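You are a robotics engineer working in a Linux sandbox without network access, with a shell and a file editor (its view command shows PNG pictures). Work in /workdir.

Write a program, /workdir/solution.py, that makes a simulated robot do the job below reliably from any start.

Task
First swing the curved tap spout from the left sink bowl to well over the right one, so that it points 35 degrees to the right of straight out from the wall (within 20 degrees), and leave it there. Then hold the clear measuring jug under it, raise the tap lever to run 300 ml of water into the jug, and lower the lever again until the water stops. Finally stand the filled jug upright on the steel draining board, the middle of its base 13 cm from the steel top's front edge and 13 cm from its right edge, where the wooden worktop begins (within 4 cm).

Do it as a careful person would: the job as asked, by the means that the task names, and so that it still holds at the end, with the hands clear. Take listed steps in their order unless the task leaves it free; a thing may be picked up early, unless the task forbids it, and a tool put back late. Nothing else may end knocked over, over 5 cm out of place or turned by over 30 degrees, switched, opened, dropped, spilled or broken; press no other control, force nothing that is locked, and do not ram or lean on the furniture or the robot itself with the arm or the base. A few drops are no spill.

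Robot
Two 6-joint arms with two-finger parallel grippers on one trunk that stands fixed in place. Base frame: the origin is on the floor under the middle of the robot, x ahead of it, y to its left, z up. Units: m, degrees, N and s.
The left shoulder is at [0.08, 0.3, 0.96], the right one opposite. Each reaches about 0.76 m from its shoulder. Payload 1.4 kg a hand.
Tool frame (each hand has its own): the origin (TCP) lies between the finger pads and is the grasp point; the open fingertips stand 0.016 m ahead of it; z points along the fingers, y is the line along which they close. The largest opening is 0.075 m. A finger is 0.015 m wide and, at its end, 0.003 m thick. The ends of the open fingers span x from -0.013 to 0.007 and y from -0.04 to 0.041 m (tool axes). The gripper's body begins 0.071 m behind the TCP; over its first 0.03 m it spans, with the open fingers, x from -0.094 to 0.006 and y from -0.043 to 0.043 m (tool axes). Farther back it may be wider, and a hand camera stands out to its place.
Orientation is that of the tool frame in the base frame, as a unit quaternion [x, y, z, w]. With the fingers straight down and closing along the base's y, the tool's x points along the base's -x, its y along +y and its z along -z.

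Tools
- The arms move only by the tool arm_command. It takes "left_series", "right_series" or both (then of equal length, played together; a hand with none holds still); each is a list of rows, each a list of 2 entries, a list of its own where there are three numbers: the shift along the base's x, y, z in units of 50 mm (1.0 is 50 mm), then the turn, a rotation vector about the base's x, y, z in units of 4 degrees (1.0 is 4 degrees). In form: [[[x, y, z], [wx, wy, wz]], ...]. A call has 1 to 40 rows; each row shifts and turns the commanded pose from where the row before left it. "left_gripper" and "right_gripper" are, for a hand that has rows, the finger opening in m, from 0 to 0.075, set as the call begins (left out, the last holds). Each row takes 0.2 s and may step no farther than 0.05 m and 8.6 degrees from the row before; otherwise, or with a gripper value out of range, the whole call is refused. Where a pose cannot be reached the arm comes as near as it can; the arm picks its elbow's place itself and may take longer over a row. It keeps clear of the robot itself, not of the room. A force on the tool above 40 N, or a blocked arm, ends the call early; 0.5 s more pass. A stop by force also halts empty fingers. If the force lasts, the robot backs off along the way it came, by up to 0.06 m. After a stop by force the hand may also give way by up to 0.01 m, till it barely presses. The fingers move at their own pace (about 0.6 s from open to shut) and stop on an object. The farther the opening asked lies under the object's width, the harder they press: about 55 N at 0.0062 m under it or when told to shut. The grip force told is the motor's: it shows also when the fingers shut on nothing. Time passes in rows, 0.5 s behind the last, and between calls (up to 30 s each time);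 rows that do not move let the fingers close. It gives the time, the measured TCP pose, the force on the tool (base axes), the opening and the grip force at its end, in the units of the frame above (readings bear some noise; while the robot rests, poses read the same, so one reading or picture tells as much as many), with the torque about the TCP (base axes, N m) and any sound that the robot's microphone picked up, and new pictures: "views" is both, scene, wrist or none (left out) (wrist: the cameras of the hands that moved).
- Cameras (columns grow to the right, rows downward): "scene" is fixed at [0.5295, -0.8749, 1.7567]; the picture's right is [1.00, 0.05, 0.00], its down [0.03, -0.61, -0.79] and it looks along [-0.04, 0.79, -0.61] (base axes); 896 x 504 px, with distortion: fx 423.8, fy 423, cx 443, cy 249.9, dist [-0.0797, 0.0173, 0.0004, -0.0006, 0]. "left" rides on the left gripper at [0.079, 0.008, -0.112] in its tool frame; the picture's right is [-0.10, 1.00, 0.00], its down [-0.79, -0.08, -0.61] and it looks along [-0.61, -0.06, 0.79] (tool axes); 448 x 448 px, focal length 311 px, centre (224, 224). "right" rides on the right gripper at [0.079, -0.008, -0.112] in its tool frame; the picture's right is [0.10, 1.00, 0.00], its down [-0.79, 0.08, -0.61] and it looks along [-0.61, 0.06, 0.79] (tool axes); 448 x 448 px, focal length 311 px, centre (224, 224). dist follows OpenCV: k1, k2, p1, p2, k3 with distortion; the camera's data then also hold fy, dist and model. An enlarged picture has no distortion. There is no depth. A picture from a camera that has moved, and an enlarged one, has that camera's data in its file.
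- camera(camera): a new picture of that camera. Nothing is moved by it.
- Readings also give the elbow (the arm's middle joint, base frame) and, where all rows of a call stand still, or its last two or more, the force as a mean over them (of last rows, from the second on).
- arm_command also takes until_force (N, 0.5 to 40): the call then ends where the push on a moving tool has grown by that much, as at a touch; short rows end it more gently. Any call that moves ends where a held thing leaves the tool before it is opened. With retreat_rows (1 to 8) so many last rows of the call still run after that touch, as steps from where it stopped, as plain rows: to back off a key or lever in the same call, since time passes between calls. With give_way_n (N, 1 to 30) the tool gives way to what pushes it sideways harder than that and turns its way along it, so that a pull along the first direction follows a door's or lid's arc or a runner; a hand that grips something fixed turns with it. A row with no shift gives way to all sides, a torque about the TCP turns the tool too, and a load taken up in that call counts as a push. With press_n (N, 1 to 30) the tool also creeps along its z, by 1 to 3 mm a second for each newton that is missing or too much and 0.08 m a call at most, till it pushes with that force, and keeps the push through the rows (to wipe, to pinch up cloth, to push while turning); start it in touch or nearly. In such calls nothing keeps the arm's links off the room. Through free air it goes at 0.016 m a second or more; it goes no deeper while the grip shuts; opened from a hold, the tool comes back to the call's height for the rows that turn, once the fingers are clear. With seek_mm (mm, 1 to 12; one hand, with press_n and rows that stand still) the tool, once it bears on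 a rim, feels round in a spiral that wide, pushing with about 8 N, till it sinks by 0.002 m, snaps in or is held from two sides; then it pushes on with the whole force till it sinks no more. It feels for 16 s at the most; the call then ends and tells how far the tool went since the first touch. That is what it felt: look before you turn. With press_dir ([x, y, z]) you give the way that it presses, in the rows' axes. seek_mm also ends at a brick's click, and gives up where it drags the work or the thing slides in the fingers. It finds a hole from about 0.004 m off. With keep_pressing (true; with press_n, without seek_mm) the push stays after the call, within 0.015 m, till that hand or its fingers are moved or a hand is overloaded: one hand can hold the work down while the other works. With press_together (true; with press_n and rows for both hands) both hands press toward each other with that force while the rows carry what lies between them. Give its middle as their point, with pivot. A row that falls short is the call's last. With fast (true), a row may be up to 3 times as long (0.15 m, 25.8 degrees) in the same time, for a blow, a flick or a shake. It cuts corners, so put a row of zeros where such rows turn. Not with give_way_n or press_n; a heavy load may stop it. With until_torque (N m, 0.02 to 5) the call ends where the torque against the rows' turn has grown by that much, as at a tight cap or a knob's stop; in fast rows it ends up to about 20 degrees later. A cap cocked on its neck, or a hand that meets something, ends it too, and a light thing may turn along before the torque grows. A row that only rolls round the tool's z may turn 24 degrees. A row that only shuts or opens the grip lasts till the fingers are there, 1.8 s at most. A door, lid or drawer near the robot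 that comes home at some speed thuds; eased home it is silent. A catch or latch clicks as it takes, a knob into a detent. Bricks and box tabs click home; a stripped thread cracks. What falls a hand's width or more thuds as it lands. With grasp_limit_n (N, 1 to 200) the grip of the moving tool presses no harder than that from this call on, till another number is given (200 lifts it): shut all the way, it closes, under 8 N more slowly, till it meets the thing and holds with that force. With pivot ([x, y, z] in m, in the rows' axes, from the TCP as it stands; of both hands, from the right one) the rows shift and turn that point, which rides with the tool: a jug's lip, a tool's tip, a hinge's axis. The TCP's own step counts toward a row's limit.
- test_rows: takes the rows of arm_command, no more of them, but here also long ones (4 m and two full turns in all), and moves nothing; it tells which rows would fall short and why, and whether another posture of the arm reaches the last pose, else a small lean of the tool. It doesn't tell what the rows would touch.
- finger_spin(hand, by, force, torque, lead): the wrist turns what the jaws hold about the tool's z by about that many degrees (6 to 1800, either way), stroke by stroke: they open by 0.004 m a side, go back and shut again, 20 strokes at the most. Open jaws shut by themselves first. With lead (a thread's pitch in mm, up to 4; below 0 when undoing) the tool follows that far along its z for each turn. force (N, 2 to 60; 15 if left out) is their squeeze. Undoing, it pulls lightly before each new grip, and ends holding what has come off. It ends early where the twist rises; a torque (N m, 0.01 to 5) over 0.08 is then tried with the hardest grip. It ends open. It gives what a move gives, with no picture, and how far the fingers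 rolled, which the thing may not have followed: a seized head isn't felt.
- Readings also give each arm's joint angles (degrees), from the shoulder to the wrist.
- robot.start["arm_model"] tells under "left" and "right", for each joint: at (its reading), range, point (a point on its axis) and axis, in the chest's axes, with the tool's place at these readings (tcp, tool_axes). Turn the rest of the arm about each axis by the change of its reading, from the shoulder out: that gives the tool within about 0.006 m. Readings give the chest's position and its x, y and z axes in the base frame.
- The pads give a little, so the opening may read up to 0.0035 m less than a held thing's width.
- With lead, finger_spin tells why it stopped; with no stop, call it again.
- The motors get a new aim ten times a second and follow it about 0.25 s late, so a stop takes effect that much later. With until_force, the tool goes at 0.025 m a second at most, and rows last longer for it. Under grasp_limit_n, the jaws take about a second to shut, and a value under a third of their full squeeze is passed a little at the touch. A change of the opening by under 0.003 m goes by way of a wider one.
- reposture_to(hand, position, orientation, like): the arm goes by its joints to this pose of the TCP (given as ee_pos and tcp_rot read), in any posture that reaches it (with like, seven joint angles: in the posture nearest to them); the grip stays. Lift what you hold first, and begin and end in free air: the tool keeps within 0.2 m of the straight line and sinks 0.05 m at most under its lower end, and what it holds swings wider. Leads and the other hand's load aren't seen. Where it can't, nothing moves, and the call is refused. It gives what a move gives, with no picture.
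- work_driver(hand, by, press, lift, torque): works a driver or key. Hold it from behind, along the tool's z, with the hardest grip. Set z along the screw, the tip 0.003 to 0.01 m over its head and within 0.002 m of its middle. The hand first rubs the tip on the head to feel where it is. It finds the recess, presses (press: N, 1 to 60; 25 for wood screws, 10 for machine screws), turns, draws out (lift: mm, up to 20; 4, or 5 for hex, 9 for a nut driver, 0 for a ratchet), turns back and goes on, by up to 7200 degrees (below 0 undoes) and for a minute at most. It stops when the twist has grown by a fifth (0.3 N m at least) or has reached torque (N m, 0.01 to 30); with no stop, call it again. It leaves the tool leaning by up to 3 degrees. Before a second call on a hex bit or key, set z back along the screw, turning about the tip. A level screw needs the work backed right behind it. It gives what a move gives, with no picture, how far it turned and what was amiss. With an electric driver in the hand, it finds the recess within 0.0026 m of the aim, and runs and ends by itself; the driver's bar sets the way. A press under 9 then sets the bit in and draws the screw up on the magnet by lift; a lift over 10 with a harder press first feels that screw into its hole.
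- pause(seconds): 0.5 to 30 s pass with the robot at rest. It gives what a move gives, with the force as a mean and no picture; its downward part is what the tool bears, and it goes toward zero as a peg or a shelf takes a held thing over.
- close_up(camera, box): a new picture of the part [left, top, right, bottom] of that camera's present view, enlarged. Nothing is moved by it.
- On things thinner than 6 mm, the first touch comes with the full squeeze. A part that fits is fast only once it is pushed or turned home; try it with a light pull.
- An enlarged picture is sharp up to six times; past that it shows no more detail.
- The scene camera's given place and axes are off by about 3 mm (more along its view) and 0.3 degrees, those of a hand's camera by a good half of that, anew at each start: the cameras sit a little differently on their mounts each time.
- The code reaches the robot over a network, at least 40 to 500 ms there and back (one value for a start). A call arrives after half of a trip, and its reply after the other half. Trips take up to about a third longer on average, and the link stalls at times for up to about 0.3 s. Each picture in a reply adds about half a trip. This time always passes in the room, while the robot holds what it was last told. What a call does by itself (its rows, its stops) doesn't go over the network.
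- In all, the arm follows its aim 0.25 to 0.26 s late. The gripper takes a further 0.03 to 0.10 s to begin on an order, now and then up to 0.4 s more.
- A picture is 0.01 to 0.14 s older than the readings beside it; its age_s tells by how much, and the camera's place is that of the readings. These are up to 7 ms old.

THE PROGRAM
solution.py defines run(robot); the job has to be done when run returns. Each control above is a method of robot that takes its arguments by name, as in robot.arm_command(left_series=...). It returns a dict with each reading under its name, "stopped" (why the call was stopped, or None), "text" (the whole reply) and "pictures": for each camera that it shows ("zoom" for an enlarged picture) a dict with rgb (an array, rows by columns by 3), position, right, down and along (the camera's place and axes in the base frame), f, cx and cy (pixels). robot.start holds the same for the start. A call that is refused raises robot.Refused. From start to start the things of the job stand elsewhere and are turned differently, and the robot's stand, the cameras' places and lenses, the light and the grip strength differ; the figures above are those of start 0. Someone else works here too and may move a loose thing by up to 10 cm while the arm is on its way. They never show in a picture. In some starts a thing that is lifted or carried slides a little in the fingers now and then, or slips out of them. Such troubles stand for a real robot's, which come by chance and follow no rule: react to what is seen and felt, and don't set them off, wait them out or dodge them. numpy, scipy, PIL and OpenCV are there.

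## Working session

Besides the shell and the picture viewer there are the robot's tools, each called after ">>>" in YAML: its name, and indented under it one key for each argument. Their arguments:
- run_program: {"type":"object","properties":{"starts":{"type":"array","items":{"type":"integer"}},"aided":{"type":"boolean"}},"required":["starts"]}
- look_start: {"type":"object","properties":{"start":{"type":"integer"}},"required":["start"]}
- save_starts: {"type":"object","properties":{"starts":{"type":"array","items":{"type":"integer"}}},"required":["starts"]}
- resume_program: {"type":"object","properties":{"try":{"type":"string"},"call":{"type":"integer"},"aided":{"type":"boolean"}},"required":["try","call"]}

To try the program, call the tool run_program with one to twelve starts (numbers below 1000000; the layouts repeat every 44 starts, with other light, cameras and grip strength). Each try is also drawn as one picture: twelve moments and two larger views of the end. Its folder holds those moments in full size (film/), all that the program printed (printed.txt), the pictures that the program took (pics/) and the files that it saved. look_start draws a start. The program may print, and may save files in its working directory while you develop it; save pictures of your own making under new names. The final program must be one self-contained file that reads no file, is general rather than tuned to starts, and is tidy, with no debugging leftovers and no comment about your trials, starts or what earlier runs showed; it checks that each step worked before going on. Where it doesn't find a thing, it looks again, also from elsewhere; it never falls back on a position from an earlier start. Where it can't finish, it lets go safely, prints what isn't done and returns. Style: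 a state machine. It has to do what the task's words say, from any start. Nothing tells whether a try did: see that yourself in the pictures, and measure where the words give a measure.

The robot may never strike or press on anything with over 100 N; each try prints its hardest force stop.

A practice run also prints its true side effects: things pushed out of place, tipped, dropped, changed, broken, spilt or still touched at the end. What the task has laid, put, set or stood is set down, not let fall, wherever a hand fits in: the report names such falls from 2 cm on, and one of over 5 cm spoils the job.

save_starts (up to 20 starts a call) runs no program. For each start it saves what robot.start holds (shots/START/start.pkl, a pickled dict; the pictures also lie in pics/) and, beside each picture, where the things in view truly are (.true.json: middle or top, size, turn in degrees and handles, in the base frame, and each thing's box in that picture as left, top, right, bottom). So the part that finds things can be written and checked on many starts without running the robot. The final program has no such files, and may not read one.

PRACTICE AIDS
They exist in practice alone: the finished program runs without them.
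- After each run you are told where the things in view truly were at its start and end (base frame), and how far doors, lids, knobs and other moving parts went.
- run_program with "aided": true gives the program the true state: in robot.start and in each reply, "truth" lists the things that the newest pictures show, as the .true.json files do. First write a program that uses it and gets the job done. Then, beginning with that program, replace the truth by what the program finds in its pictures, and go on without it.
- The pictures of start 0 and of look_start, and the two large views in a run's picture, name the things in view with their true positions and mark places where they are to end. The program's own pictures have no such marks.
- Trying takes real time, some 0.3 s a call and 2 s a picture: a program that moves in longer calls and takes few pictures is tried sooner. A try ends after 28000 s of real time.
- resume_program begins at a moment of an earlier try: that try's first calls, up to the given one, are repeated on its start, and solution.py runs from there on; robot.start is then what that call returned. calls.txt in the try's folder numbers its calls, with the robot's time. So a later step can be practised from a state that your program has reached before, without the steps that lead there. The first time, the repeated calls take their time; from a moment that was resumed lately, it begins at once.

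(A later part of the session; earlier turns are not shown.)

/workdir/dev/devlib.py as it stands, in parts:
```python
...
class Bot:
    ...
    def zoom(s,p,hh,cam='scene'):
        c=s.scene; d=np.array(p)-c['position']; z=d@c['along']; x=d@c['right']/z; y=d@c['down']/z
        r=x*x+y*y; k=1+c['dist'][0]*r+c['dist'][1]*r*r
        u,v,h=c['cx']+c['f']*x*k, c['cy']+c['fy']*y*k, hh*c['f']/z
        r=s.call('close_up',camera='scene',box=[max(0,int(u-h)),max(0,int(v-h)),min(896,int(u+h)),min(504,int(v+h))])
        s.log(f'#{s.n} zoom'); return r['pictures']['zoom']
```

>>> run_program:
  starts: [200,201,202,203,204,205,206,207,208,209,210,211]

```text
start 200: the program ran to its end; ended at 204 s after 90 calls; force stops 0; side effects: none; picture: runs/046_start200/film.png
truly, at the start (base frame, m): tap spout middle [0.753, 0.164, 1.173], turned to -45.0 degrees (shut 35.0, open -45.0); measuring jug middle [0.553, -0.342, 0.969], turned 75.0 degrees; steel draining board top [0.515, -0.37, 0.897], turned -90.0 degrees; power button middle [0.331, -0.564, 0.79], slid to -0.0 (shut 0.0, open 0.002)
truly, at the end (base frame, m): tap spout middle [0.748, 0.098, 1.173], turned to 35.2 degrees (shut 35.0, open -45.0); measuring jug middle [0.428, -0.418, 0.969], turned 139.0 degrees; steel draining board top [0.515, -0.37, 0.897], turned -90.0 degrees
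truly, parts that move: tap spout turns from 35 (shut) to -45 (open) degrees: -45 at the start, -45 to 35.2 on the way, 35.2 at the end; power button slides from 0 (shut) to 2 (open) mm: -0 at the start, -0 to -0 on the way, -0 at the end; tap lever turns from 0 (shut) to 32 (open) degrees: 0 at the start, 0 to 18.3 on the way, -0 at the end; tap mixer knob turns from 0 (shut) to 60 (open) degrees: 0 at the start, -2.1 to 0 on the way, -1.5 at the end
Done. Water seen in the jug: 293 ml.

start 201: the program ran to its end; ended at 273 s after 112 calls; force stops 0; side effects: none; picture: runs/046_start201/film.png
truly, at the start (base frame, m): tap spout middle [0.753, 0.164, 1.173], turned to -45.0 degrees (shut 35.0, open -45.0); measuring jug middle [0.417, -0.443, 0.969], turned -11.0 degrees; power button middle [0.331, -0.564, 0.79], slid to -0.0 (shut 0.0, open 0.002)
truly, at the end (base frame, m): tap spout middle [0.747, 0.098, 1.173], turned to 34.7 degrees (shut 35.0, open -45.0); measuring jug middle [0.426, -0.413, 0.969], turned 139.0 degrees; steel draining board top [0.515, -0.37, 0.897], turned -90.0 degrees
truly, parts that move: tap spout turns from 35 (shut) to -45 (open) degrees: -45 at the start, -45 to 34.7 on the way, 34.7 at the end; power button slides from 0 (shut) to 2 (open) mm: -0 at the start, -0 to -0 on the way, -0 at the end; tap lever turns from 0 (shut) to 32 (open) degrees: 0 at the start, 0 to 18.3 on the way, -0 at the end; tap mixer knob turns from 0 (shut) to 60 (open) degrees: 0 at the start, -2 to 0 on the way, -1.9 at the end
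Done. Water seen in the jug: 303 ml.

start 202: the program ran to its end; ended at 204 s after 92 calls; force stops 0; side effects: none; picture: runs/046_start202/film.png
truly, at the start (base frame, m): tap spout middle [0.753, 0.164, 1.173], turned to -45.0 degrees (shut 35.0, open -45.0); measuring jug middle [0.578, -0.312, 0.969], turned 75.0 degrees; steel draining board top [0.515, -0.37, 0.897], turned -90.0 degrees; power button middle [0.331, -0.564, 0.79], slid to -0.0 (shut 0.0, open 0.002)
truly, at the end (base frame, m): tap spout middle [0.748, 0.097, 1.173], turned to 35.8 degrees (shut 35.0, open -45.0); measuring jug middle [0.426, -0.41, 0.969], turned 140.0 degrees; steel draining board top [0.515, -0.37, 0.897], turned -90.0 degrees
truly, parts that move: tap spout turns from 35 (shut) to -45 (open) degrees: -45 at the start, -45 to 35.8 on the way, 35.8 at the end; power button slides from 0 (shut) to 2 (open) mm: -0 at the start, -0 to -0 on the way, -0 at the end; tap lever turns from 0 (shut) to 32 (open) degrees: 0 at the start, 0 to 18.6 on the way, -0 at the end; tap mixer knob turns from 0 (shut) to 60 (open) degrees: 0 at the start, -1.5 to 0 on the way, -1.4 at the end
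Done. Water seen in the jug: 293 ml.

start 203: the program ran to its end; ended at 239 s after 110 calls; force stops 0; side effects: none; picture: runs/046_start203/film.png
truly, at the start (base frame, m): tap spout middle [0.753, 0.364, 1.173], turned to -45.0 degrees (shut 35.0, open -45.0); measuring jug middle [0.48, -0.192, 0.969], turned 77.0 degrees; steel draining board top [0.515, -0.17, 0.897], turned -90.0 degrees; power button middle [0.331, -0.363, 0.79], slid to -0.0 (shut 0.0, open 0.002); tumbler middle [0.52, -0.61, 0.946], turned -90.0 degrees; mug middle [0.48, -0.77, 0.947], turned 150.0 degrees
truly, at the end (base frame, m): tap spout middle [0.747, 0.299, 1.173], turned to 33.7 degrees (shut 35.0, open -45.0); measuring jug middle [0.424, -0.221, 0.969], turned 169.0 degrees; steel draining board top [0.515, -0.17, 0.897], turned -90.0 degrees; tap lever middle [0.79, 0.387, 1.007], turned to -0.0 degrees (shut 0.0, open 32.0)
truly, parts that move: tap spout turns from 35 (shut) to -45 (open) degrees: -45 at the start, -45 to 33.7 on the way, 33.7 at the end; power button slides from 0 (shut) to 2 (open) mm: -0 at the start, -0 to -0 on the way, -0 at the end; tap lever turns from 0 (shut) to 32 (open) degrees: 0 at the start, 0 to 18.5 on the way, -0 at the end; tap mixer knob turns from 0 (shut) to 60 (open) degrees: 0 at the start, -0.8 to 0 on the way, -0.6 at the end
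Done. Water seen in the jug: 301 ml.

start 204: the program ran to its end; ended at 203 s after 93 calls; force stops 0; side effects: none; picture: runs/046_start204/film.png
truly, at the start (base frame, m): tap spout middle [0.753, 0.114, 1.173], turned to -45.0 degrees (shut 35.0, open -45.0); measuring jug middle [0.594, -0.443, 0.969], turned -140.0 degrees; steel draining board top [0.515, -0.42, 0.897], turned -90.0 degrees; power button middle [0.331, -0.614, 0.79], slid to -0.0 (shut 0.0, open 0.002)
truly, at the end (base frame, m): tap spout middle [0.746, 0.05, 1.173], turned to 32.7 degrees (shut 35.0, open -45.0); measuring jug middle [0.423, -0.46, 0.969], turned 134.0 degrees; steel draining board top [0.515, -0.42, 0.897], turned -90.0 degrees
truly, parts that move: tap spout turns from 35 (shut) to -45 (open) degrees: -45 at the start, -45 to 32.7 on the way, 32.7 at the end; power button slides from 0 (shut) to 2 (open) mm: -0 at the start, -0 to -0 on the way, -0 at the end; tap lever turns from 0 (shut) to 32 (open) degrees: 0 at the start, 0 to 18.4 on the way, -0 at the end; tap mixer knob turns from 0 (shut) to 60 (open) degrees: 0 at the start, -1.9 to 0 on the way, -1.3 at the end
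Done. Water seen in the jug: 299 ml.

start 205: the program ran to its end; ended at 167 s after 76 calls; force stops 0; side effects: none; picture: runs/046_start205/film.png
truly, at the start (base frame, m): tap spout middle [0.753, 0.264, 1.173], turned to -45.0 degrees (shut 35.0, open -45.0); measuring jug middle [0.532, -0.24, 0.969], turned 145.0 degrees; steel draining board top [0.515, -0.27, 0.897], turned -90.0 degrees; power button middle [0.331, -0.463, 0.79], slid to -0.0 (shut 0.0, open 0.002); tumbler middle [0.52, -0.71, 0.946], turned -90.0 degrees
truly, at the end (base frame, m): tap spout middle [0.747, 0.198, 1.173], turned to 34.1 degrees (shut 35.0, open -45.0); measuring jug middle [0.425, -0.314, 0.969], turned 155.0 degrees; steel draining board top [0.515, -0.27, 0.897], turned -90.0 degrees; tap lever middle [0.791, 0.287, 1.007], turned to -0.0 degrees (shut 0.0, open 32.0)
truly, parts that move: tap spout turns from 35 (shut) to -45 (open) degrees: -45 at the start, -45 to 34.1 on the way, 34.1 at the end; power button slides from 0 (shut) to 2 (open) mm: -0 at the start, -0 to -0 on the way, -0 at the end; tap lever turns from 0 (shut) to 32 (open) degrees: 0 at the start, 0 to 18.7 on the way, -0 at the end; tap mixer knob turns from 0 (shut) to 60 (open) degrees: 0 at the start, -1 to 0 on the way, -0.9 at the end
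Done. Water seen in the jug: 301 ml.

start 206: the program ran to its end; ended at 159 s after 75 calls; force stops 0; side effects: none; picture: runs/046_start206/film.png
truly, at the start (base frame, m): tap spout middle [0.753, 0.164, 1.173], turned to -45.0 degrees (shut 35.0, open -45.0); measuring jug middle [0.414, -0.447, 0.969], turned 161.0 degrees; steel draining board top [0.515, -0.37, 0.897], turned -90.0 degrees; power button middle [0.331, -0.564, 0.79], slid to -0.0 (shut 0.0, open 0.002)
truly, at the end (base frame, m): tap spout middle [0.747, 0.099, 1.173], turned to 33.9 degrees (shut 35.0, open -45.0); measuring jug middle [0.424, -0.412, 0.969], turned 141.0 degrees; steel draining board top [0.515, -0.37, 0.897], turned -90.0 degrees
truly, parts that move: tap spout turns from 35 (shut) to -45 (open) degrees: -45 at the start, -45 to 33.9 on the way, 33.9 at the end; power button slides from 0 (shut) to 2 (open) mm: -0 at the start, -0 to -0 on the way, -0 at the end; tap lever turns from 0 (shut) to 32 (open) degrees: 0 at the start, 0 to 19 on the way, -0 at the end; tap mixer knob turns from 0 (shut) to 60 (open) degrees: 0 at the start, -1.8 to 0 on the way, -1.5 at the end
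Done. Water seen in the jug: 296 ml.

start 207: the program ran to its end; ended at 255 s after 118 calls; force stops 0; side effects: none; picture: runs/046_start207/film.png
truly, at the start (base frame, m): tap spout middle [0.753, 0.364, 1.173], turned to -45.0 degrees (shut 35.0, open -45.0); measuring jug middle [0.496, -0.14, 0.969], turned 36.0 degrees; power button middle [0.331, -0.363, 0.79], slid to -0.0 (shut 0.0, open 0.002); tumbler middle [0.52, -0.61, 0.946], turned -90.0 degrees; mug middle [0.48, -0.77, 0.947], turned 150.0 degrees
truly, at the end (base frame, m): tap spout middle [0.748, 0.298, 1.173], turned to 35.0 degrees (shut 35.0, open -45.0); measuring jug middle [0.421, -0.217, 0.969], turned 165.0 degrees; steel draining board top [0.515, -0.17, 0.897], turned -90.0 degrees; tap lever middle [0.791, 0.387, 1.007], turned to -0.0 degrees (shut 0.0, open 32.0)
truly, parts that move: tap spout turns from 35 (shut) to -45 (open) degrees: -45 at the start, -45 to 35 on the way, 35 at the end; power button slides from 0 (shut) to 2 (open) mm: -0 at the start, -0 to -0 on the way, -0 at the end; tap lever turns from 0 (shut) to 32 (open) degrees: 0 at the start, 0 to 18.3 on the way, -0 at the end; tap mixer knob turns from 0 (shut) to 60 (open) degrees: 0 at the start, -1.1 to 0 on the way, -1 at the end; start button slides from 0 (shut) to 2 (open) mm: -0 at the start, -0 to -0 on the way, -0 at the end
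Done. Water seen in the jug: 294 ml.

start 208: the program ran to its end; ended at 240 s after 106 calls; force stops 0; side effects: none; picture: runs/046_start208/film.png
truly, at the start (base frame, m): tap spout middle [0.753, 0.114, 1.173], turned to -45.0 degrees (shut 35.0, open -45.0); measuring jug middle [0.539, -0.405, 0.969], turned -69.0 degrees; steel draining board top [0.515, -0.42, 0.897], turned -90.0 degrees; power button middle [0.331, -0.614, 0.79], slid to -0.0 (shut 0.0, open 0.002)
truly, at the end (base frame, m): tap spout middle [0.747, 0.049, 1.173], turned to 33.4 degrees (shut 35.0, open -45.0); measuring jug middle [0.422, -0.467, 0.969], turned 134.0 degrees; steel draining board top [0.515, -0.42, 0.897], turned -90.0 degrees
truly, parts that move: tap spout turns from 35 (shut) to -45 (open) degrees: -45 at the start, -45 to 33.4 on the way, 33.4 at the end; power button slides from 0 (shut) to 2 (open) mm: -0 at the start, -0 to -0 on the way, -0 at the end; tap lever turns from 0 (shut) to 32 (open) degrees: 0 at the start, 0 to 18.4 on the way, -0 at the end; tap mixer knob turns from 0 (shut) to 60 (open) degrees: 0 at the start, -2.8 to 0 on the way, -0.5 at the end
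Done. Water seen in the jug: 305 ml.

start 209: the program ran to its end; ended at 223 s after 92 calls; force stops 0; side effects: none; picture: runs/046_start209/film.png
truly, at the start (base frame, m): tap spout middle [0.753, 0.364, 1.173], turned to -45.0 degrees (shut 35.0, open -45.0); measuring jug middle [0.451, -0.108, 0.969], turned -76.0 degrees; steel draining board top [0.515, -0.17, 0.897], turned -90.0 degrees; power button middle [0.331, -0.363, 0.79], slid to -0.0 (shut 0.0, open 0.002); tumbler middle [0.52, -0.61, 0.946], turned -90.0 degrees; mug middle [0.48, -0.77, 0.947], turned 150.0 degrees
truly, at the end (base frame, m): tap spout middle [0.747, 0.299, 1.173], turned to 33.9 degrees (shut 35.0, open -45.0); measuring jug middle [0.424, -0.22, 0.969], turned 170.0 degrees; steel draining board top [0.515, -0.17, 0.897], turned -90.0 degrees; power button middle [0.331, -0.363, 0.79], slid to -0.0 (shut 0.0, open 0.002); tap lever middle [0.791, 0.387, 1.007], turned to -0.0 degrees (shut 0.0, open 32.0)
truly, parts that move: tap spout turns from 35 (shut) to -45 (open) degrees: -45 at the start, -45 to 33.9 on the way, 33.9 at the end; power button slides from 0 (shut) to 2 (open) mm: -0 at the start, -0 to -0 on the way, -0 at the end; tap lever turns from 0 (shut) to 32 (open) degrees: 0 at the start, 0 to 19.3 on the way, -0 at the end; tap mixer knob turns from 0 (shut) to 60 (open) degrees: 0 at the start, -1 to 0 on the way, -0.9 at the end
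Done. Water seen in the jug: 304 ml.

start 210: the program ran to its end; ended at 233 s after 93 calls; force stops 0; side effects: none; picture: runs/046_start210/film.png
truly, at the start (base frame, m): tap spout middle [0.753, 0.164, 1.173], turned to -45.0 degrees (shut 35.0, open -45.0); measuring jug middle [0.451, -0.463, 0.969], turned 98.0 degrees; steel draining board top [0.515, -0.37, 0.897], turned -90.0 degrees; power button middle [0.331, -0.564, 0.79], slid to -0.0 (shut 0.0, open 0.002)
truly, at the end (base frame, m): tap spout middle [0.748, 0.098, 1.173], turned to 35.4 degrees (shut 35.0, open -45.0); measuring jug middle [0.424, -0.418, 0.969], turned 142.0 degrees; steel draining board top [0.515, -0.37, 0.897], turned -90.0 degrees
truly, parts that move: tap spout turns from 35 (shut) to -45 (open) degrees: -45 at the start, -45 to 35.4 on the way, 35.4 at the end; power button slides from 0 (shut) to 2 (open) mm: -0 at the start, -0 to -0 on the way, -0 at the end; tap lever turns from 0 (shut) to 32 (open) degrees: 0 at the start, 0 to 18.5 on the way, -0 at the end; tap mixer knob turns from 0 (shut) to 60 (open) degrees: 0 at the start, -1.8 to 0 on the way, -1.8 at the end
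Done. Water seen in the jug: 302 ml.

start 211: the program ran to its end; ended at 251 s after 108 calls; force stops 0; side effects: none; picture: runs/046_start211/film.png
truly, at the start (base frame, m): tap spout middle [0.753, 0.364, 1.173], turned to -45.0 degrees (shut 35.0, open -45.0); measuring jug middle [0.583, -0.175, 0.969], turned 28.0 degrees; steel draining board top [0.515, -0.17, 0.897], turned -90.0 degrees; power button middle [0.331, -0.363, 0.79], slid to -0.0 (shut 0.0, open 0.002)
truly, at the end (base frame, m): tap spout middle [0.747, 0.299, 1.173], turned to 34.1 degrees (shut 35.0, open -45.0); measuring jug middle [0.425, -0.217, 0.969], turned 169.0 degrees; tap lever middle [0.791, 0.387, 1.007], turned to -0.0 degrees (shut 0.0, open 32.0)
truly, parts that move: tap spout turns from 35 (shut) to -45 (open) degrees: -45 at the start, -45 to 34.1 on the way, 34.1 at the end; power button slides from 0 (shut) to 2 (open) mm: -0 at the start, -0 to -0 on the way, -0 at the end; tap lever turns from 0 (shut) to 32 (open) degrees: 0 at the start, 0 to 18.9 on the way, -0 at the end; tap mixer knob turns from 0 (shut) to 60 (open) degrees: 0 at the start, -0.8 to 0.1 on the way, -0.7 at the end
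Done. Water seen in the jug: 304 ml.
```

View /workdir/runs/046_start204/film.png

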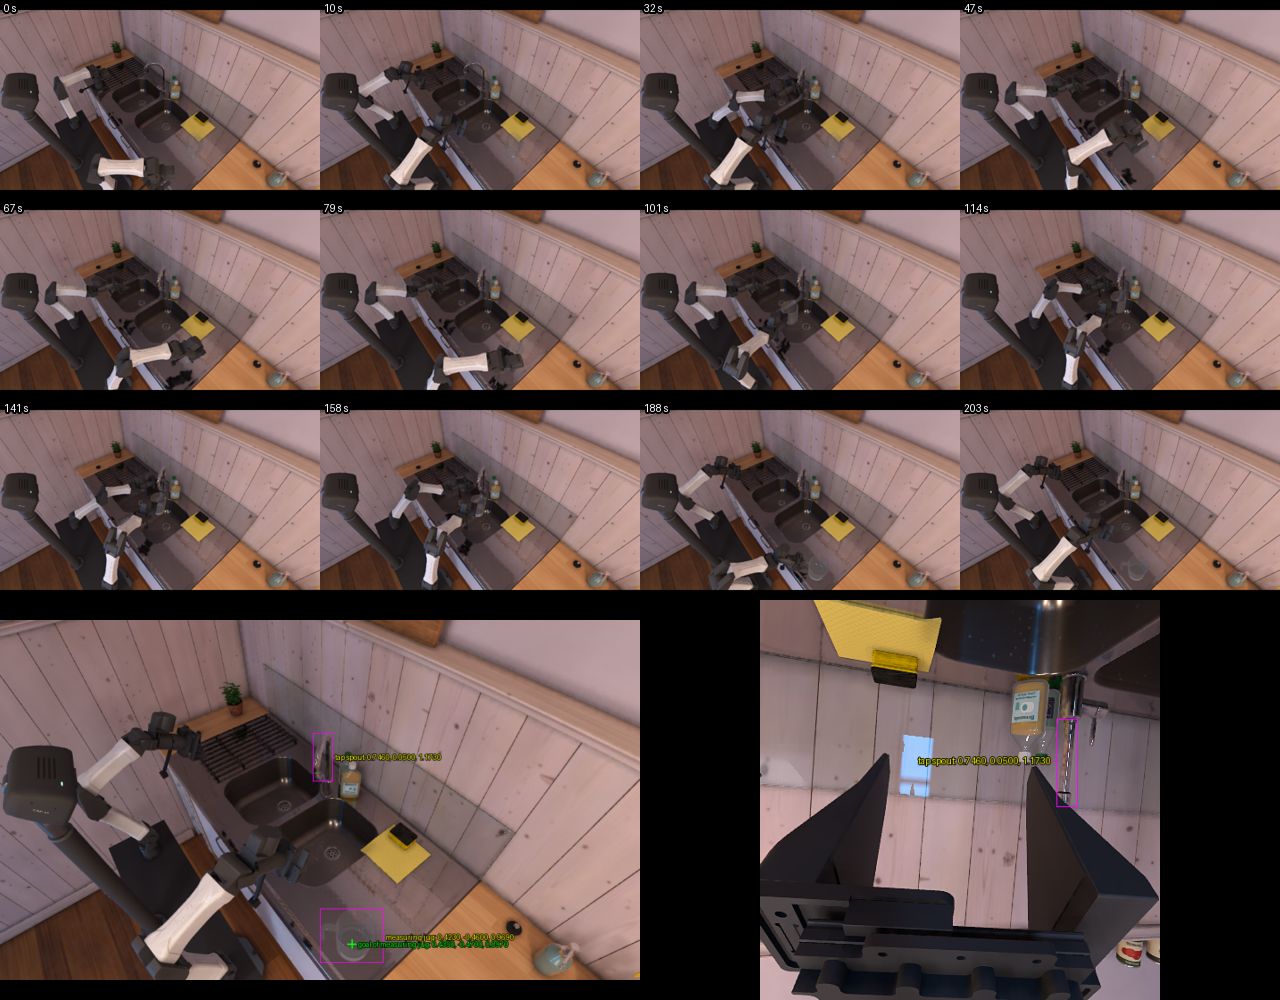

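```bash
cd /workdir; cp final.py dev/final_046.py; ls runs/046_start204 runs/046_start204/film; ls runs/046_start204/pics | tail -12; tail -12 runs/046_start204/calls.txt | cut -c1-150
```

```text
runs/046_start204:
calls.txt
film
film.png
pics
printed.txt
solution.py

runs/046_start204/film:
00_0s.png
01_10s.png
02_32s.png
03_47s.png
04_67s.png
05_79s.png
06_101s.png
07_114s.png
08_141s.png
09_158s.png
10_188s.png
11_203s.png
100_right.json
100_right.png
101_zoom.json
101_zoom.png
104_right.json
104_right.png
107_right.json
107_right.png
116_right.json
116_right.png
117_zoom.json
117_zoom.png
82 168.2 s camera
83 177.4 s arm_command
84 177.4 s camera
85 179.2 s arm_command
86 187.9 s arm_command
87 189.5 s arm_command
88 191.1 s arm_command
89 197.4 s arm_command
90 199.5 s arm_command
91 199.6 s camera
92 200.0 s close_up
93 203.3 s arm_command
```

```bash
cd /workdir && cat > t59.py <<'E'
import sys,glob,cv2,numpy as np
ims=[]
for r in sorted(glob.glob(f'runs/{sys.argv[1]}*')):
    z=sorted(glob.glob(r+'/pics/*zoom.png'))
    if len(z)<3: continue
    im=cv2.imread(z[int(sys.argv[2])]).astype(float); lo,hi=np.percentile(im,[3,99]); im=np.clip((im-lo)/(hi-lo)*255,0,255).astype(np.uint8)
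    im=cv2.resize(im,(400,400)); cv2.putText(im,r[-3:],(5,20),0,.6,(0,255,255),2); ims.append(im)
while len(ims)%4: ims.append(0*ims[0])
cv2.imwrite('v/a.png',np.vstack([np.hstack(ims[i:i+4]) for i in range(0,len(ims),4)]))
E
python3 t59.py 046 -2
```

```text
(no output)
```

View /workdir/v/a.png

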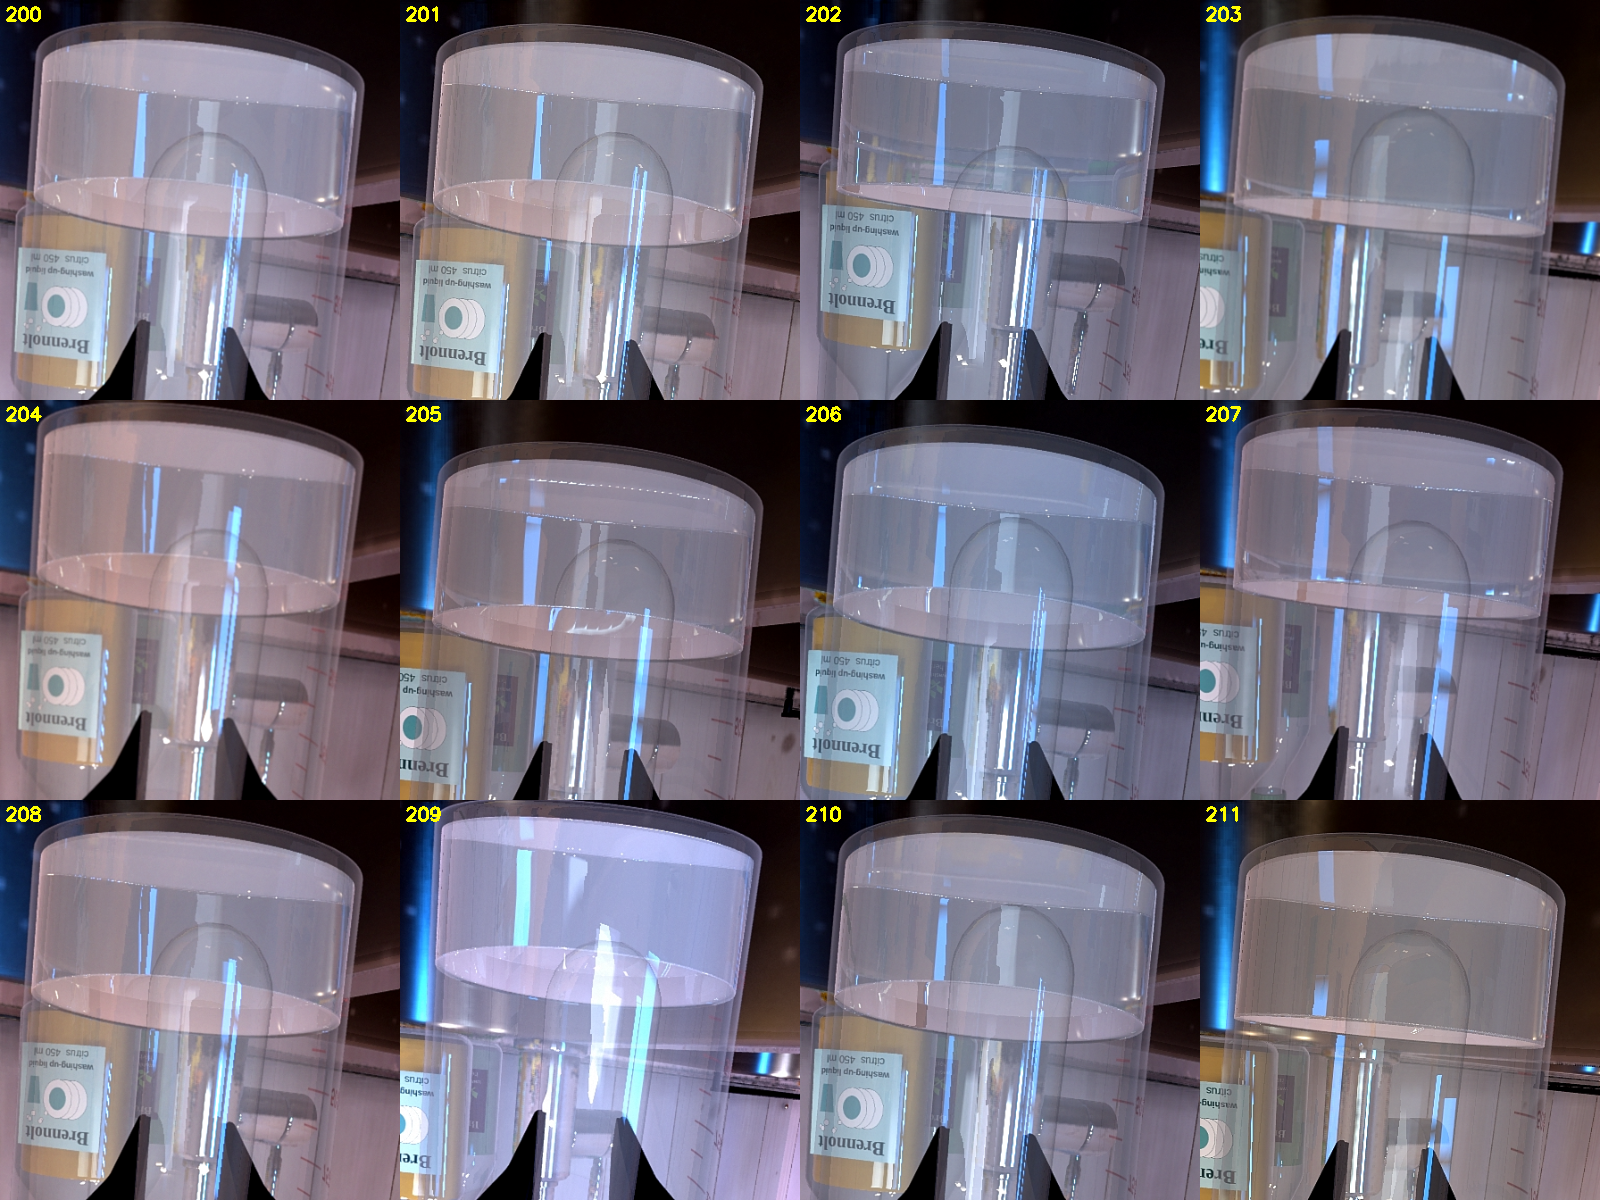

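```bash
cd /workdir && cat > t60.py <<'E'
import sys,glob,cv2,numpy as np
ims=[]
for r in sorted(glob.glob(f'runs/{sys.argv[1]}*')):
    z=sorted(glob.glob(r+'/pics/*zoom.png'))
    if len(z)<3: continue
    im=cv2.imread(z[-2]).astype(np.float32)[::-1,::-1][:,10:150]
    im=cv2.resize(im,None,fx=1.6,fy=1.3,interpolation=cv2.INTER_CUBIC)
    red=cv2.GaussianBlur((im[...,2]-im[...,1])/(im.mean(-1)+20),(0,0),1.3); red=red-cv2.medianBlur(np.clip(red*300+100,0,255).astype(np.uint8),21).astype(np.float32)/300+1/3
    lo,hi=np.percentile(im,[3,99]); im=np.clip((im-lo)/(hi-lo)*255,0,255)
    im=np.clip(im+np.clip(red-.008,0,1)[...,None]*np.array([-1500,-1500,1500]),0,255).astype(np.uint8)
    cv2.putText(im,r[-3:],(160,570),0,.6,(0,255,255),2); ims.append(im)
while len(ims)%6: ims.append(0*ims[0])
cv2.imwrite('v/a.png',np.vstack([np.hstack(ims[i:i+6]) for i in range(0,len(ims),6)]))
E
python3 t60.py 046
```

```text
(no output)
```

View /workdir/v/a.png

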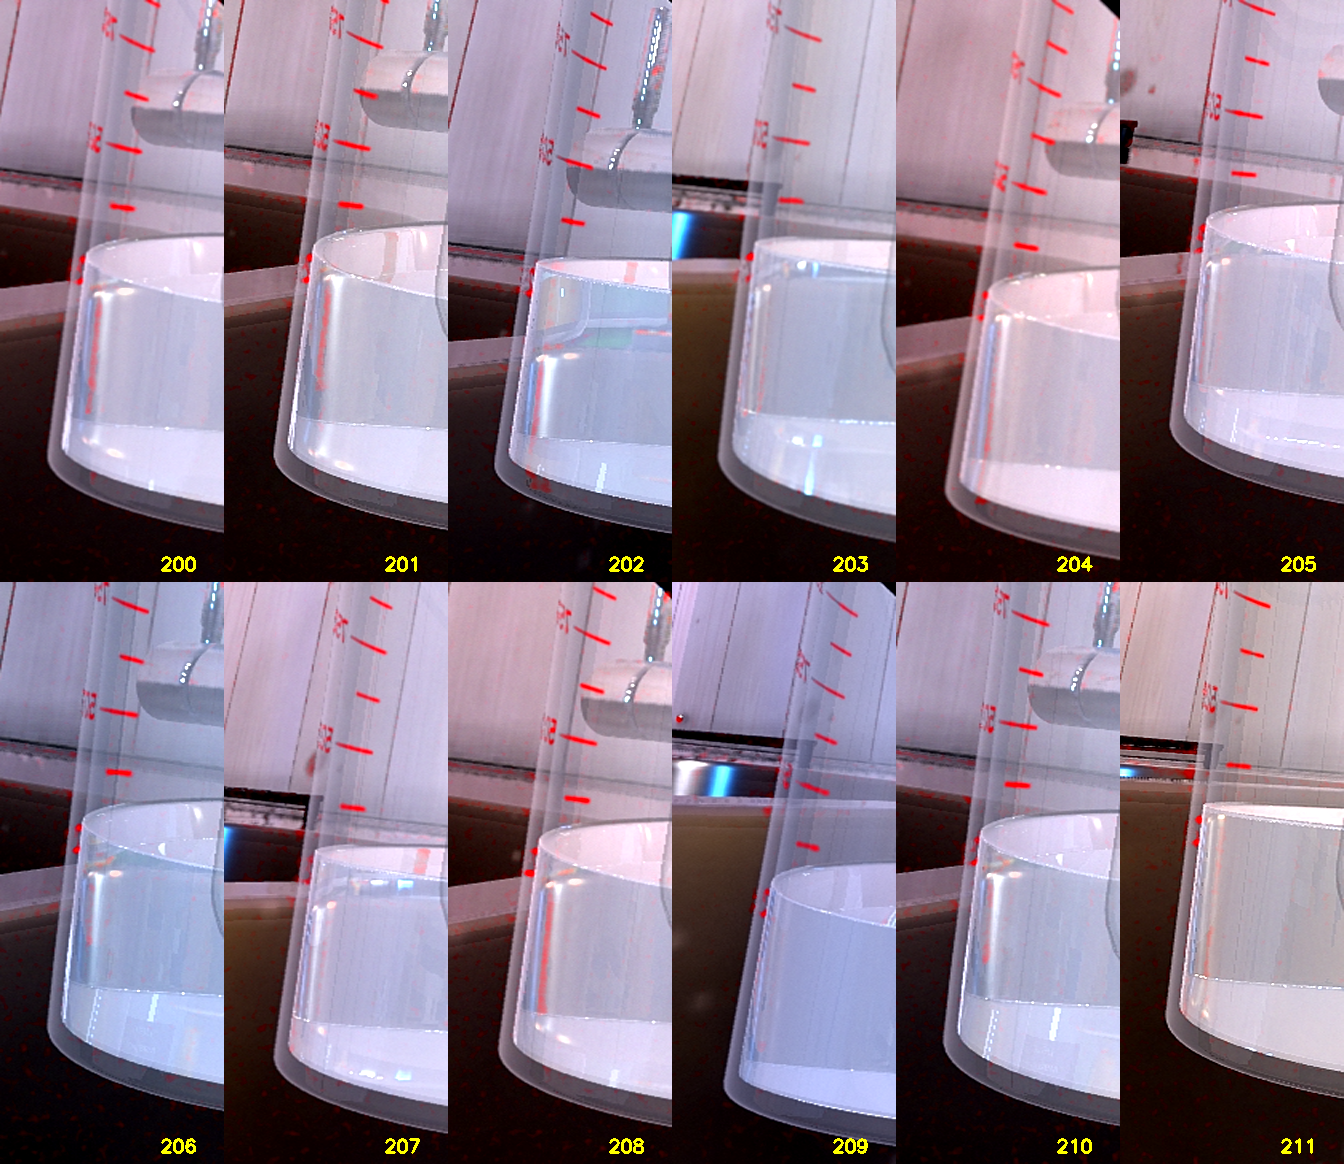

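>>> run_program:
  starts: [212,213,214,215,216,217,218,219,220,221,222,223]

```text
start 212: the program ran to its end; ended at 266 s after 113 calls; force stops 0; side effects: none; picture: runs/047_start212/film.png
truly, at the start (base frame, m): tap spout middle [0.753, 0.214, 1.173], turned to -45.0 degrees (shut 35.0, open -45.0); measuring jug middle [0.584, -0.427, 0.971], turned 33.0 degrees; steel draining board top [0.515, -0.32, 0.897], turned -90.0 degrees; power button middle [0.331, -0.514, 0.79], slid to -0.0 (shut 0.0, open 0.002)
truly, at the end (base frame, m): tap spout middle [0.747, 0.148, 1.173], turned to 34.7 degrees (shut 35.0, open -45.0); measuring jug middle [0.423, -0.364, 0.969], turned 147.0 degrees; steel draining board top [0.515, -0.32, 0.897], turned -90.0 degrees
truly, parts that move: tap spout turns from 35 (shut) to -45 (open) degrees: -45 at the start, -45 to 34.7 on the way, 34.7 at the end; power button slides from 0 (shut) to 2 (open) mm: -0 at the start, -0 to -0 on the way, -0 at the end; tap lever turns from 0 (shut) to 32 (open) degrees: 0 at the start, 0 to 18.7 on the way, -0 at the end; tap mixer knob turns from 0 (shut) to 60 (open) degrees: 0 at the start, -0.7 to 0 on the way, -0.7 at the end
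Done. Water seen in the jug: 298 ml.

start 213: the program ran to its end; ended at 213 s after 105 calls; force stops 0; side effects: none; picture: runs/047_start213/film.png
truly, at the start (base frame, m): tap spout middle [0.753, 0.264, 1.173], turned to -45.0 degrees (shut 35.0, open -45.0); measuring jug middle [0.488, -0.213, 0.969], turned -38.0 degrees; steel draining board top [0.515, -0.27, 0.897], turned -90.0 degrees; power button middle [0.331, -0.463, 0.79], slid to -0.0 (shut 0.0, open 0.002); tumbler middle [0.52, -0.71, 0.946], turned -90.0 degrees
truly, at the end (base frame, m): tap spout middle [0.748, 0.198, 1.173], turned to 35.1 degrees (shut 35.0, open -45.0); measuring jug middle [0.424, -0.317, 0.969], turned 155.0 degrees; steel draining board top [0.515, -0.27, 0.897], turned -90.0 degrees; tap lever middle [0.791, 0.287, 1.007], turned to -0.0 degrees (shut 0.0, open 32.0)
truly, parts that move: tap spout turns from 35 (shut) to -45 (open) degrees: -45 at the start, -45 to 35.1 on the way, 35.1 at the end; power button slides from 0 (shut) to 2 (open) mm: -0 at the start, -0 to -0 on the way, -0 at the end; tap lever turns from 0 (shut) to 32 (open) degrees: 0 at the start, 0 to 18.5 on the way, -0 at the end; tap mixer knob turns from 0 (shut) to 60 (open) degrees: 0 at the start, -1.2 to 0 on the way, -1.1 at the end
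Done. Water seen in the jug: 300 ml.

start 214: the program ran to its end; ended at 162 s after 75 calls; force stops 0; side effects: none; picture: runs/047_start214/film.png
truly, at the start (base frame, m): tap spout middle [0.753, 0.164, 1.173], turned to -45.0 degrees (shut 35.0, open -45.0); measuring jug middle [0.4, -0.42, 0.969], turned -173.0 degrees; steel draining board top [0.515, -0.37, 0.897], turned -90.0 degrees; power button middle [0.331, -0.564, 0.79], slid to -0.0 (shut 0.0, open 0.002)
truly, at the end (base frame, m): tap spout middle [0.747, 0.098, 1.173], turned to 34.1 degrees (shut 35.0, open -45.0); measuring jug middle [0.426, -0.413, 0.969], turned 139.0 degrees; steel draining board top [0.515, -0.37, 0.897], turned -90.0 degrees
truly, parts that move: tap spout turns from 35 (shut) to -45 (open) degrees: -45 at the start, -45 to 34.1 on the way, 34.1 at the end; power button slides from 0 (shut) to 2 (open) mm: -0 at the start, -0 to -0 on the way, -0 at the end; tap lever turns from 0 (shut) to 32 (open) degrees: 0 at the start, 0 to 19.3 on the way, -0 at the end; tap mixer knob turns from 0 (shut) to 60 (open) degrees: 0 at the start, -1.4 to 0 on the way, -1.4 at the end
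Done. Water seen in the jug: 298 ml.

start 215: the program ran to its end; ended at 200 s after 93 calls; force stops 0; side effects: none; picture: runs/047_start215/film.png
truly, at the start (base frame, m): tap spout middle [0.753, 0.364, 1.173], turned to -45.0 degrees (shut 35.0, open -45.0); measuring jug middle [0.44, -0.108, 0.969], turned 102.0 degrees; steel draining board top [0.515, -0.17, 0.897], turned -90.0 degrees; power button middle [0.331, -0.363, 0.79], slid to -0.0 (shut 0.0, open 0.002); tumbler middle [0.52, -0.61, 0.946], turned -90.0 degrees; mug middle [0.48, -0.77, 0.947], turned 150.0 degrees
truly, at the end (base frame, m): tap spout middle [0.747, 0.298, 1.173], turned to 34.4 degrees (shut 35.0, open -45.0); measuring jug middle [0.422, -0.22, 0.969], turned 169.0 degrees; steel draining board top [0.515, -0.17, 0.897], turned -90.0 degrees; power button middle [0.331, -0.363, 0.79], slid to -0.0 (shut 0.0, open 0.002); tap lever middle [0.791, 0.387, 1.007], turned to -0.0 degrees (shut 0.0, open 32.0)
truly, parts that move: tap spout turns from 35 (shut) to -45 (open) degrees: -45 at the start, -45 to 34.4 on the way, 34.4 at the end; power button slides from 0 (shut) to 2 (open) mm: -0 at the start, -0 to -0 on the way, -0 at the end; tap lever turns from 0 (shut) to 32 (open) degrees: 0 at the start, 0 to 18.6 on the way, -0 at the end; tap mixer knob turns from 0 (shut) to 60 (open) degrees: 0 at the start, -1.2 to 0 on the way, -1.1 at the end
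Done. Water seen in the jug: 296 ml.

start 216: the program ran to its end; ended at 231 s after 92 calls; force stops 0; side effects: none; picture: runs/047_start216/film.png
truly, at the start (base frame, m): tap spout middle [0.753, 0.114, 1.173], turned to -45.0 degrees (shut 35.0, open -45.0); measuring jug middle [0.585, -0.328, 0.969], turned 90.0 degrees; steel draining board top [0.515, -0.42, 0.897], turned -90.0 degrees; power button middle [0.331, -0.614, 0.79], slid to -0.0 (shut 0.0, open 0.002)
truly, at the end (base frame, m): tap spout middle [0.748, 0.047, 1.173], turned to 35.6 degrees (shut 35.0, open -45.0); measuring jug middle [0.427, -0.458, 0.969], turned 133.0 degrees; steel draining board top [0.515, -0.42, 0.897], turned -90.0 degrees
truly, parts that move: tap spout turns from 35 (shut) to -45 (open) degrees: -45 at the start, -45 to 35.6 on the way, 35.6 at the end; power button slides from 0 (shut) to 2 (open) mm: -0 at the start, -0 to -0 on the way, -0 at the end; tap lever turns from 0 (shut) to 32 (open) degrees: 0 at the start, 0 to 18.3 on the way, -0 at the end; tap mixer knob turns from 0 (shut) to 60 (open) degrees: 0 at the start, -1.7 to 0 on the way, -1.4 at the end
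Done. Water seen in the jug: 301 ml.

start 217: the program ran to its end; ended at 217 s after 98 calls; force stops 0; side effects: none; picture: runs/047_start217/film.png
truly, at the start (base frame, m): tap spout middle [0.753, 0.364, 1.173], turned to -45.0 degrees (shut 35.0, open -45.0); measuring jug middle [0.575, -0.168, 0.969], turned 141.0 degrees; steel draining board top [0.515, -0.17, 0.897], turned -90.0 degrees; power button middle [0.331, -0.363, 0.79], slid to -0.0 (shut 0.0, open 0.002); tumbler middle [0.52, -0.61, 0.946], turned -90.0 degrees; mug middle [0.48, -0.77, 0.947], turned 150.0 degrees
truly, at the end (base frame, m): tap spout middle [0.747, 0.298, 1.173], turned to 34.4 degrees (shut 35.0, open -45.0); measuring jug middle [0.422, -0.217, 0.969], turned 169.0 degrees; steel draining board top [0.515, -0.17, 0.897], turned -90.0 degrees; tap lever middle [0.791, 0.387, 1.007], turned to -0.0 degrees (shut 0.0, open 32.0)
truly, parts that move: tap spout turns from 35 (shut) to -45 (open) degrees: -45 at the start, -45 to 34.4 on the way, 34.4 at the end; power button slides from 0 (shut) to 2 (open) mm: -0 at the start, -0 to -0 on the way, -0 at the end; tap lever turns from 0 (shut) to 32 (open) degrees: 0 at the start, 0 to 18.8 on the way, -0 at the end; tap mixer knob turns from 0 (shut) to 60 (open) degrees: 0 at the start, -1.2 to 0.2 on the way, -1.1 at the end
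Done. Water seen in the jug: 301 ml.

start 218: the program ran to its end; ended at 231 s after 107 calls; force stops 0; side effects: none; picture: runs/047_start218/film.png
truly, at the start (base frame, m): tap spout middle [0.753, 0.114, 1.173], turned to -45.0 degrees (shut 35.0, open -45.0); measuring jug middle [0.446, -0.357, 0.969], turned 17.0 degrees; steel draining board top [0.515, -0.42, 0.897], turned -90.0 degrees; power button middle [0.331, -0.614, 0.79], slid to -0.0 (shut 0.0, open 0.002); tap mixer knob middle [0.79, 0.143, 0.96], turned to 0.0 degrees (shut 0.0, open 60.0); wire drying rack middle [0.675, 0.603, 0.907], turned -90.0 degrees; tap lever middle [0.79, 0.137, 1.007], turned to 0.0 degrees (shut 0.0, open 32.0); left sink door middle [0.344, 0.366, 0.503], turned to 0.0 degrees (shut 0.0, open 105.0)
truly, at the end (base frame, m): tap spout middle [0.746, 0.051, 1.173], turned to 31.4 degrees (shut 35.0, open -45.0); measuring jug middle [0.428, -0.46, 0.969], turned 133.0 degrees; steel draining board top [0.515, -0.42, 0.897], turned -90.0 degrees
truly, parts that move: tap spout turns from 35 (shut) to -45 (open) degrees: -45 at the start, -45 to 31.4 on the way, 31.4 at the end; power button slides from 0 (shut) to 2 (open) mm: -0 at the start, -0 to -0 on the way, -0 at the end; tap mixer knob turns from 0 (shut) to 60 (open) degrees: 0 at the start, -2.2 to 0 on the way, -1.1 at the end; tap lever turns from 0 (shut) to 32 (open) degrees: 0 at the start, 0 to 18 on the way, -0 at the end; left sink door turns from 0 (shut) to 105 (open) degrees: 0 at the start, 0 to 0 on the way, 0 at the end
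Done. Water seen in the jug: 295 ml.

start 219: the program ran to its end; ended at 14 s after 6 calls; force stops 0; side effects: none; picture: runs/047_start219/film.png
truly, at the start (base frame, m): tap spout middle [0.753, -0.136, 1.173], turned to -45.0 degrees (shut 35.0, open -45.0); measuring jug middle [0.573, -0.588, 0.969], turned -174.0 degrees; steel draining board top [0.515, -0.67, 0.897], turned -90.0 degrees; sink plug middle [0.52, 0.59, 0.915], turned -90.0 degrees; tap mixer knob middle [0.79, -0.107, 0.96], turned to 0.0 degrees (shut 0.0, open 60.0); tap lever middle [0.79, -0.113, 1.007], turned to 0.0 degrees (shut 0.0, open 32.0); dish soap bottle middle [0.863, -0.236, 0.987], turned -43.0 degrees; sponge cloth middle [0.797, -0.571, 0.899]; bottle cap middle [0.863, -0.236, 1.07], turned -43.0 degrees; right sink door middle [0.344, -0.445, 0.503], turned to 0.0 degrees (shut 0.0, open 105.0); dish soap bottle middle [0.895, -0.176, 0.984], turned -52.0 degrees; scouring sponge middle [0.857, -0.547, 0.924]
truly, at the end (base frame, m): tap spout middle [0.753, -0.136, 1.173], turned to -45.0 degrees (shut 35.0, open -45.0); measuring jug middle [0.573, -0.588, 0.969], turned -174.0 degrees; steel draining board top [0.515, -0.67, 0.897], turned -90.0 degrees; wire drying rack middle [0.675, 0.353, 0.907], turned -90.0 degrees
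truly, parts that move: tap spout turns from 35 (shut) to -45 (open) degrees: -45 at the start, -45 to -45 on the way, -45 at the end; tap mixer knob turns from 0 (shut) to 60 (open) degrees: 0 at the start, 0 to 0 on the way, 0 at the end; tap lever turns from 0 (shut) to 32 (open) degrees: 0 at the start, 0 to 0 on the way, 0 at the end; right sink door turns from 0 (shut) to 105 (open) degrees: 0 at the start, 0 to 0 on the way, 0 at the end
Can't go on: the lever is far out of the free hand's reach.
Not done: swinging the spout over the right bowl; running 300 ml into the jug; standing the jug at its place on the board. Water seen in the jug: 0 ml.

start 220: the program ran to its end; ended at 205 s after 92 calls; force stops 0; side effects: none; picture: runs/047_start220/film.png
truly, at the start (base frame, m): tap spout middle [0.753, 0.264, 1.173], turned to -45.0 degrees (shut 35.0, open -45.0); measuring jug middle [0.559, -0.337, 0.969], turned -93.0 degrees; steel draining board top [0.515, -0.27, 0.897], turned -90.0 degrees; power button middle [0.331, -0.463, 0.79], slid to -0.0 (shut 0.0, open 0.002); tumbler middle [0.52, -0.71, 0.946], turned -90.0 degrees
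truly, at the end (base frame, m): tap spout middle [0.747, 0.199, 1.173], turned to 33.4 degrees (shut 35.0, open -45.0); measuring jug middle [0.424, -0.316, 0.969], turned 154.0 degrees; steel draining board top [0.515, -0.27, 0.897], turned -90.0 degrees; tap lever middle [0.79, 0.287, 1.007], turned to -0.0 degrees (shut 0.0, open 32.0)
truly, parts that move: tap spout turns from 35 (shut) to -45 (open) degrees: -45 at the start, -45 to 33.4 on the way, 33.4 at the end; power button slides from 0 (shut) to 2 (open) mm: -0 at the start, -0 to -0 on the way, -0 at the end; tap lever turns from 0 (shut) to 32 (open) degrees: 0 at the start, 0 to 19.2 on the way, -0 at the end; tap mixer knob turns from 0 (shut) to 60 (open) degrees: 0 at the start, -0.5 to 0.1 on the way, -0.4 at the end
Done. Water seen in the jug: 297 ml.

start 221: the program ran to its end; ended at 215 s after 86 calls; force stops 0; side effects: none; picture: runs/047_start221/film.png
truly, at the start (base frame, m): tap spout middle [0.753, 0.364, 1.173], turned to -45.0 degrees (shut 35.0, open -45.0); measuring jug middle [0.469, -0.202, 0.969], turned 77.0 degrees; steel draining board top [0.515, -0.17, 0.897], turned -90.0 degrees; power button middle [0.331, -0.363, 0.79], slid to -0.0 (shut 0.0, open 0.002)
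truly, at the end (base frame, m): tap spout middle [0.747, 0.298, 1.173], turned to 34.4 degrees (shut 35.0, open -45.0); measuring jug middle [0.422, -0.219, 0.969], turned 170.0 degrees; steel draining board top [0.515, -0.17, 0.897], turned -90.0 degrees; tap lever middle [0.79, 0.387, 1.007], turned to 0.0 degrees (shut 0.0, open 32.0)
truly, parts that move: tap spout turns from 35 (shut) to -45 (open) degrees: -45 at the start, -45 to 34.4 on the way, 34.4 at the end; power button slides from 0 (shut) to 2 (open) mm: -0 at the start, -0 to -0 on the way, -0 at the end; tap lever turns from 0 (shut) to 32 (open) degrees: 0 at the start, 0 to 0 on the way, 0 at the end; tap mixer knob turns from 0 (shut) to 60 (open) degrees: 0 at the start, 0 to 0 on the way, 0 at the end
Can't go on: the fingertips don't get round the lever.
Not done: running 300 ml into the jug; standing the jug at its place on the board. Water seen in the jug: 0 ml.

start 222: the program ran to its end; ended at 161 s after 76 calls; force stops 0; side effects: none; picture: runs/047_start222/film.png
truly, at the start (base frame, m): tap spout middle [0.753, 0.114, 1.173], turned to -45.0 degrees (shut 35.0, open -45.0); measuring jug middle [0.528, -0.5, 0.969], turned 136.0 degrees; steel draining board top [0.515, -0.42, 0.897], turned -90.0 degrees; power button middle [0.331, -0.614, 0.79], slid to -0.0 (shut 0.0, open 0.002)
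truly, at the end (base frame, m): tap spout middle [0.747, 0.048, 1.173], turned to 34.1 degrees (shut 35.0, open -45.0); measuring jug middle [0.424, -0.463, 0.969], turned 133.0 degrees; steel draining board top [0.515, -0.42, 0.897], turned -90.0 degrees
truly, parts that move: tap spout turns from 35 (shut) to -45 (open) degrees: -45 at the start, -45 to 34.1 on the way, 34.1 at the end; power button slides from 0 (shut) to 2 (open) mm: -0 at the start, -0 to -0 on the way, -0 at the end; tap lever turns from 0 (shut) to 32 (open) degrees: 0 at the start, 0 to 19.1 on the way, -0 at the end; tap mixer knob turns from 0 (shut) to 60 (open) degrees: 0 at the start, -1.5 to 0 on the way, -0.8 at the end
Done. Water seen in the jug: 293 ml.

start 223: the program ran to its end; ended at 333 s after 136 calls; force stops 0; side effects: none; picture: runs/047_start223/film.png
truly, at the start (base frame, m): tap spout middle [0.753, 0.114, 1.173], turned to -45.0 degrees (shut 35.0, open -45.0); measuring jug middle [0.505, -0.46, 0.969], turned 50.0 degrees; steel draining board top [0.515, -0.42, 0.897], turned -90.0 degrees; power button middle [0.331, -0.614, 0.79], slid to -0.0 (shut 0.0, open 0.002)
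truly, at the end (base frame, m): tap spout middle [0.748, 0.047, 1.173], turned to 35.6 degrees (shut 35.0, open -45.0); measuring jug middle [0.426, -0.46, 0.969], turned 132.0 degrees; steel draining board top [0.515, -0.42, 0.897], turned -90.0 degrees
truly, parts that move: tap spout turns from 35 (shut) to -45 (open) degrees: -45 at the start, -45 to 35.6 on the way, 35.6 at the end; power button slides from 0 (shut) to 2 (open) mm: -0 at the start, -0 to -0 on the way, -0 at the end; tap lever turns from 0 (shut) to 32 (open) degrees: 0 at the start, 0 to 18.5 on the way, -0 at the end; tap mixer knob turns from 0 (shut) to 60 (open) degrees: 0 at the start, -3 to 0 on the way, -2.7 at the end
Done. Water seen in the jug: 298 ml.
```

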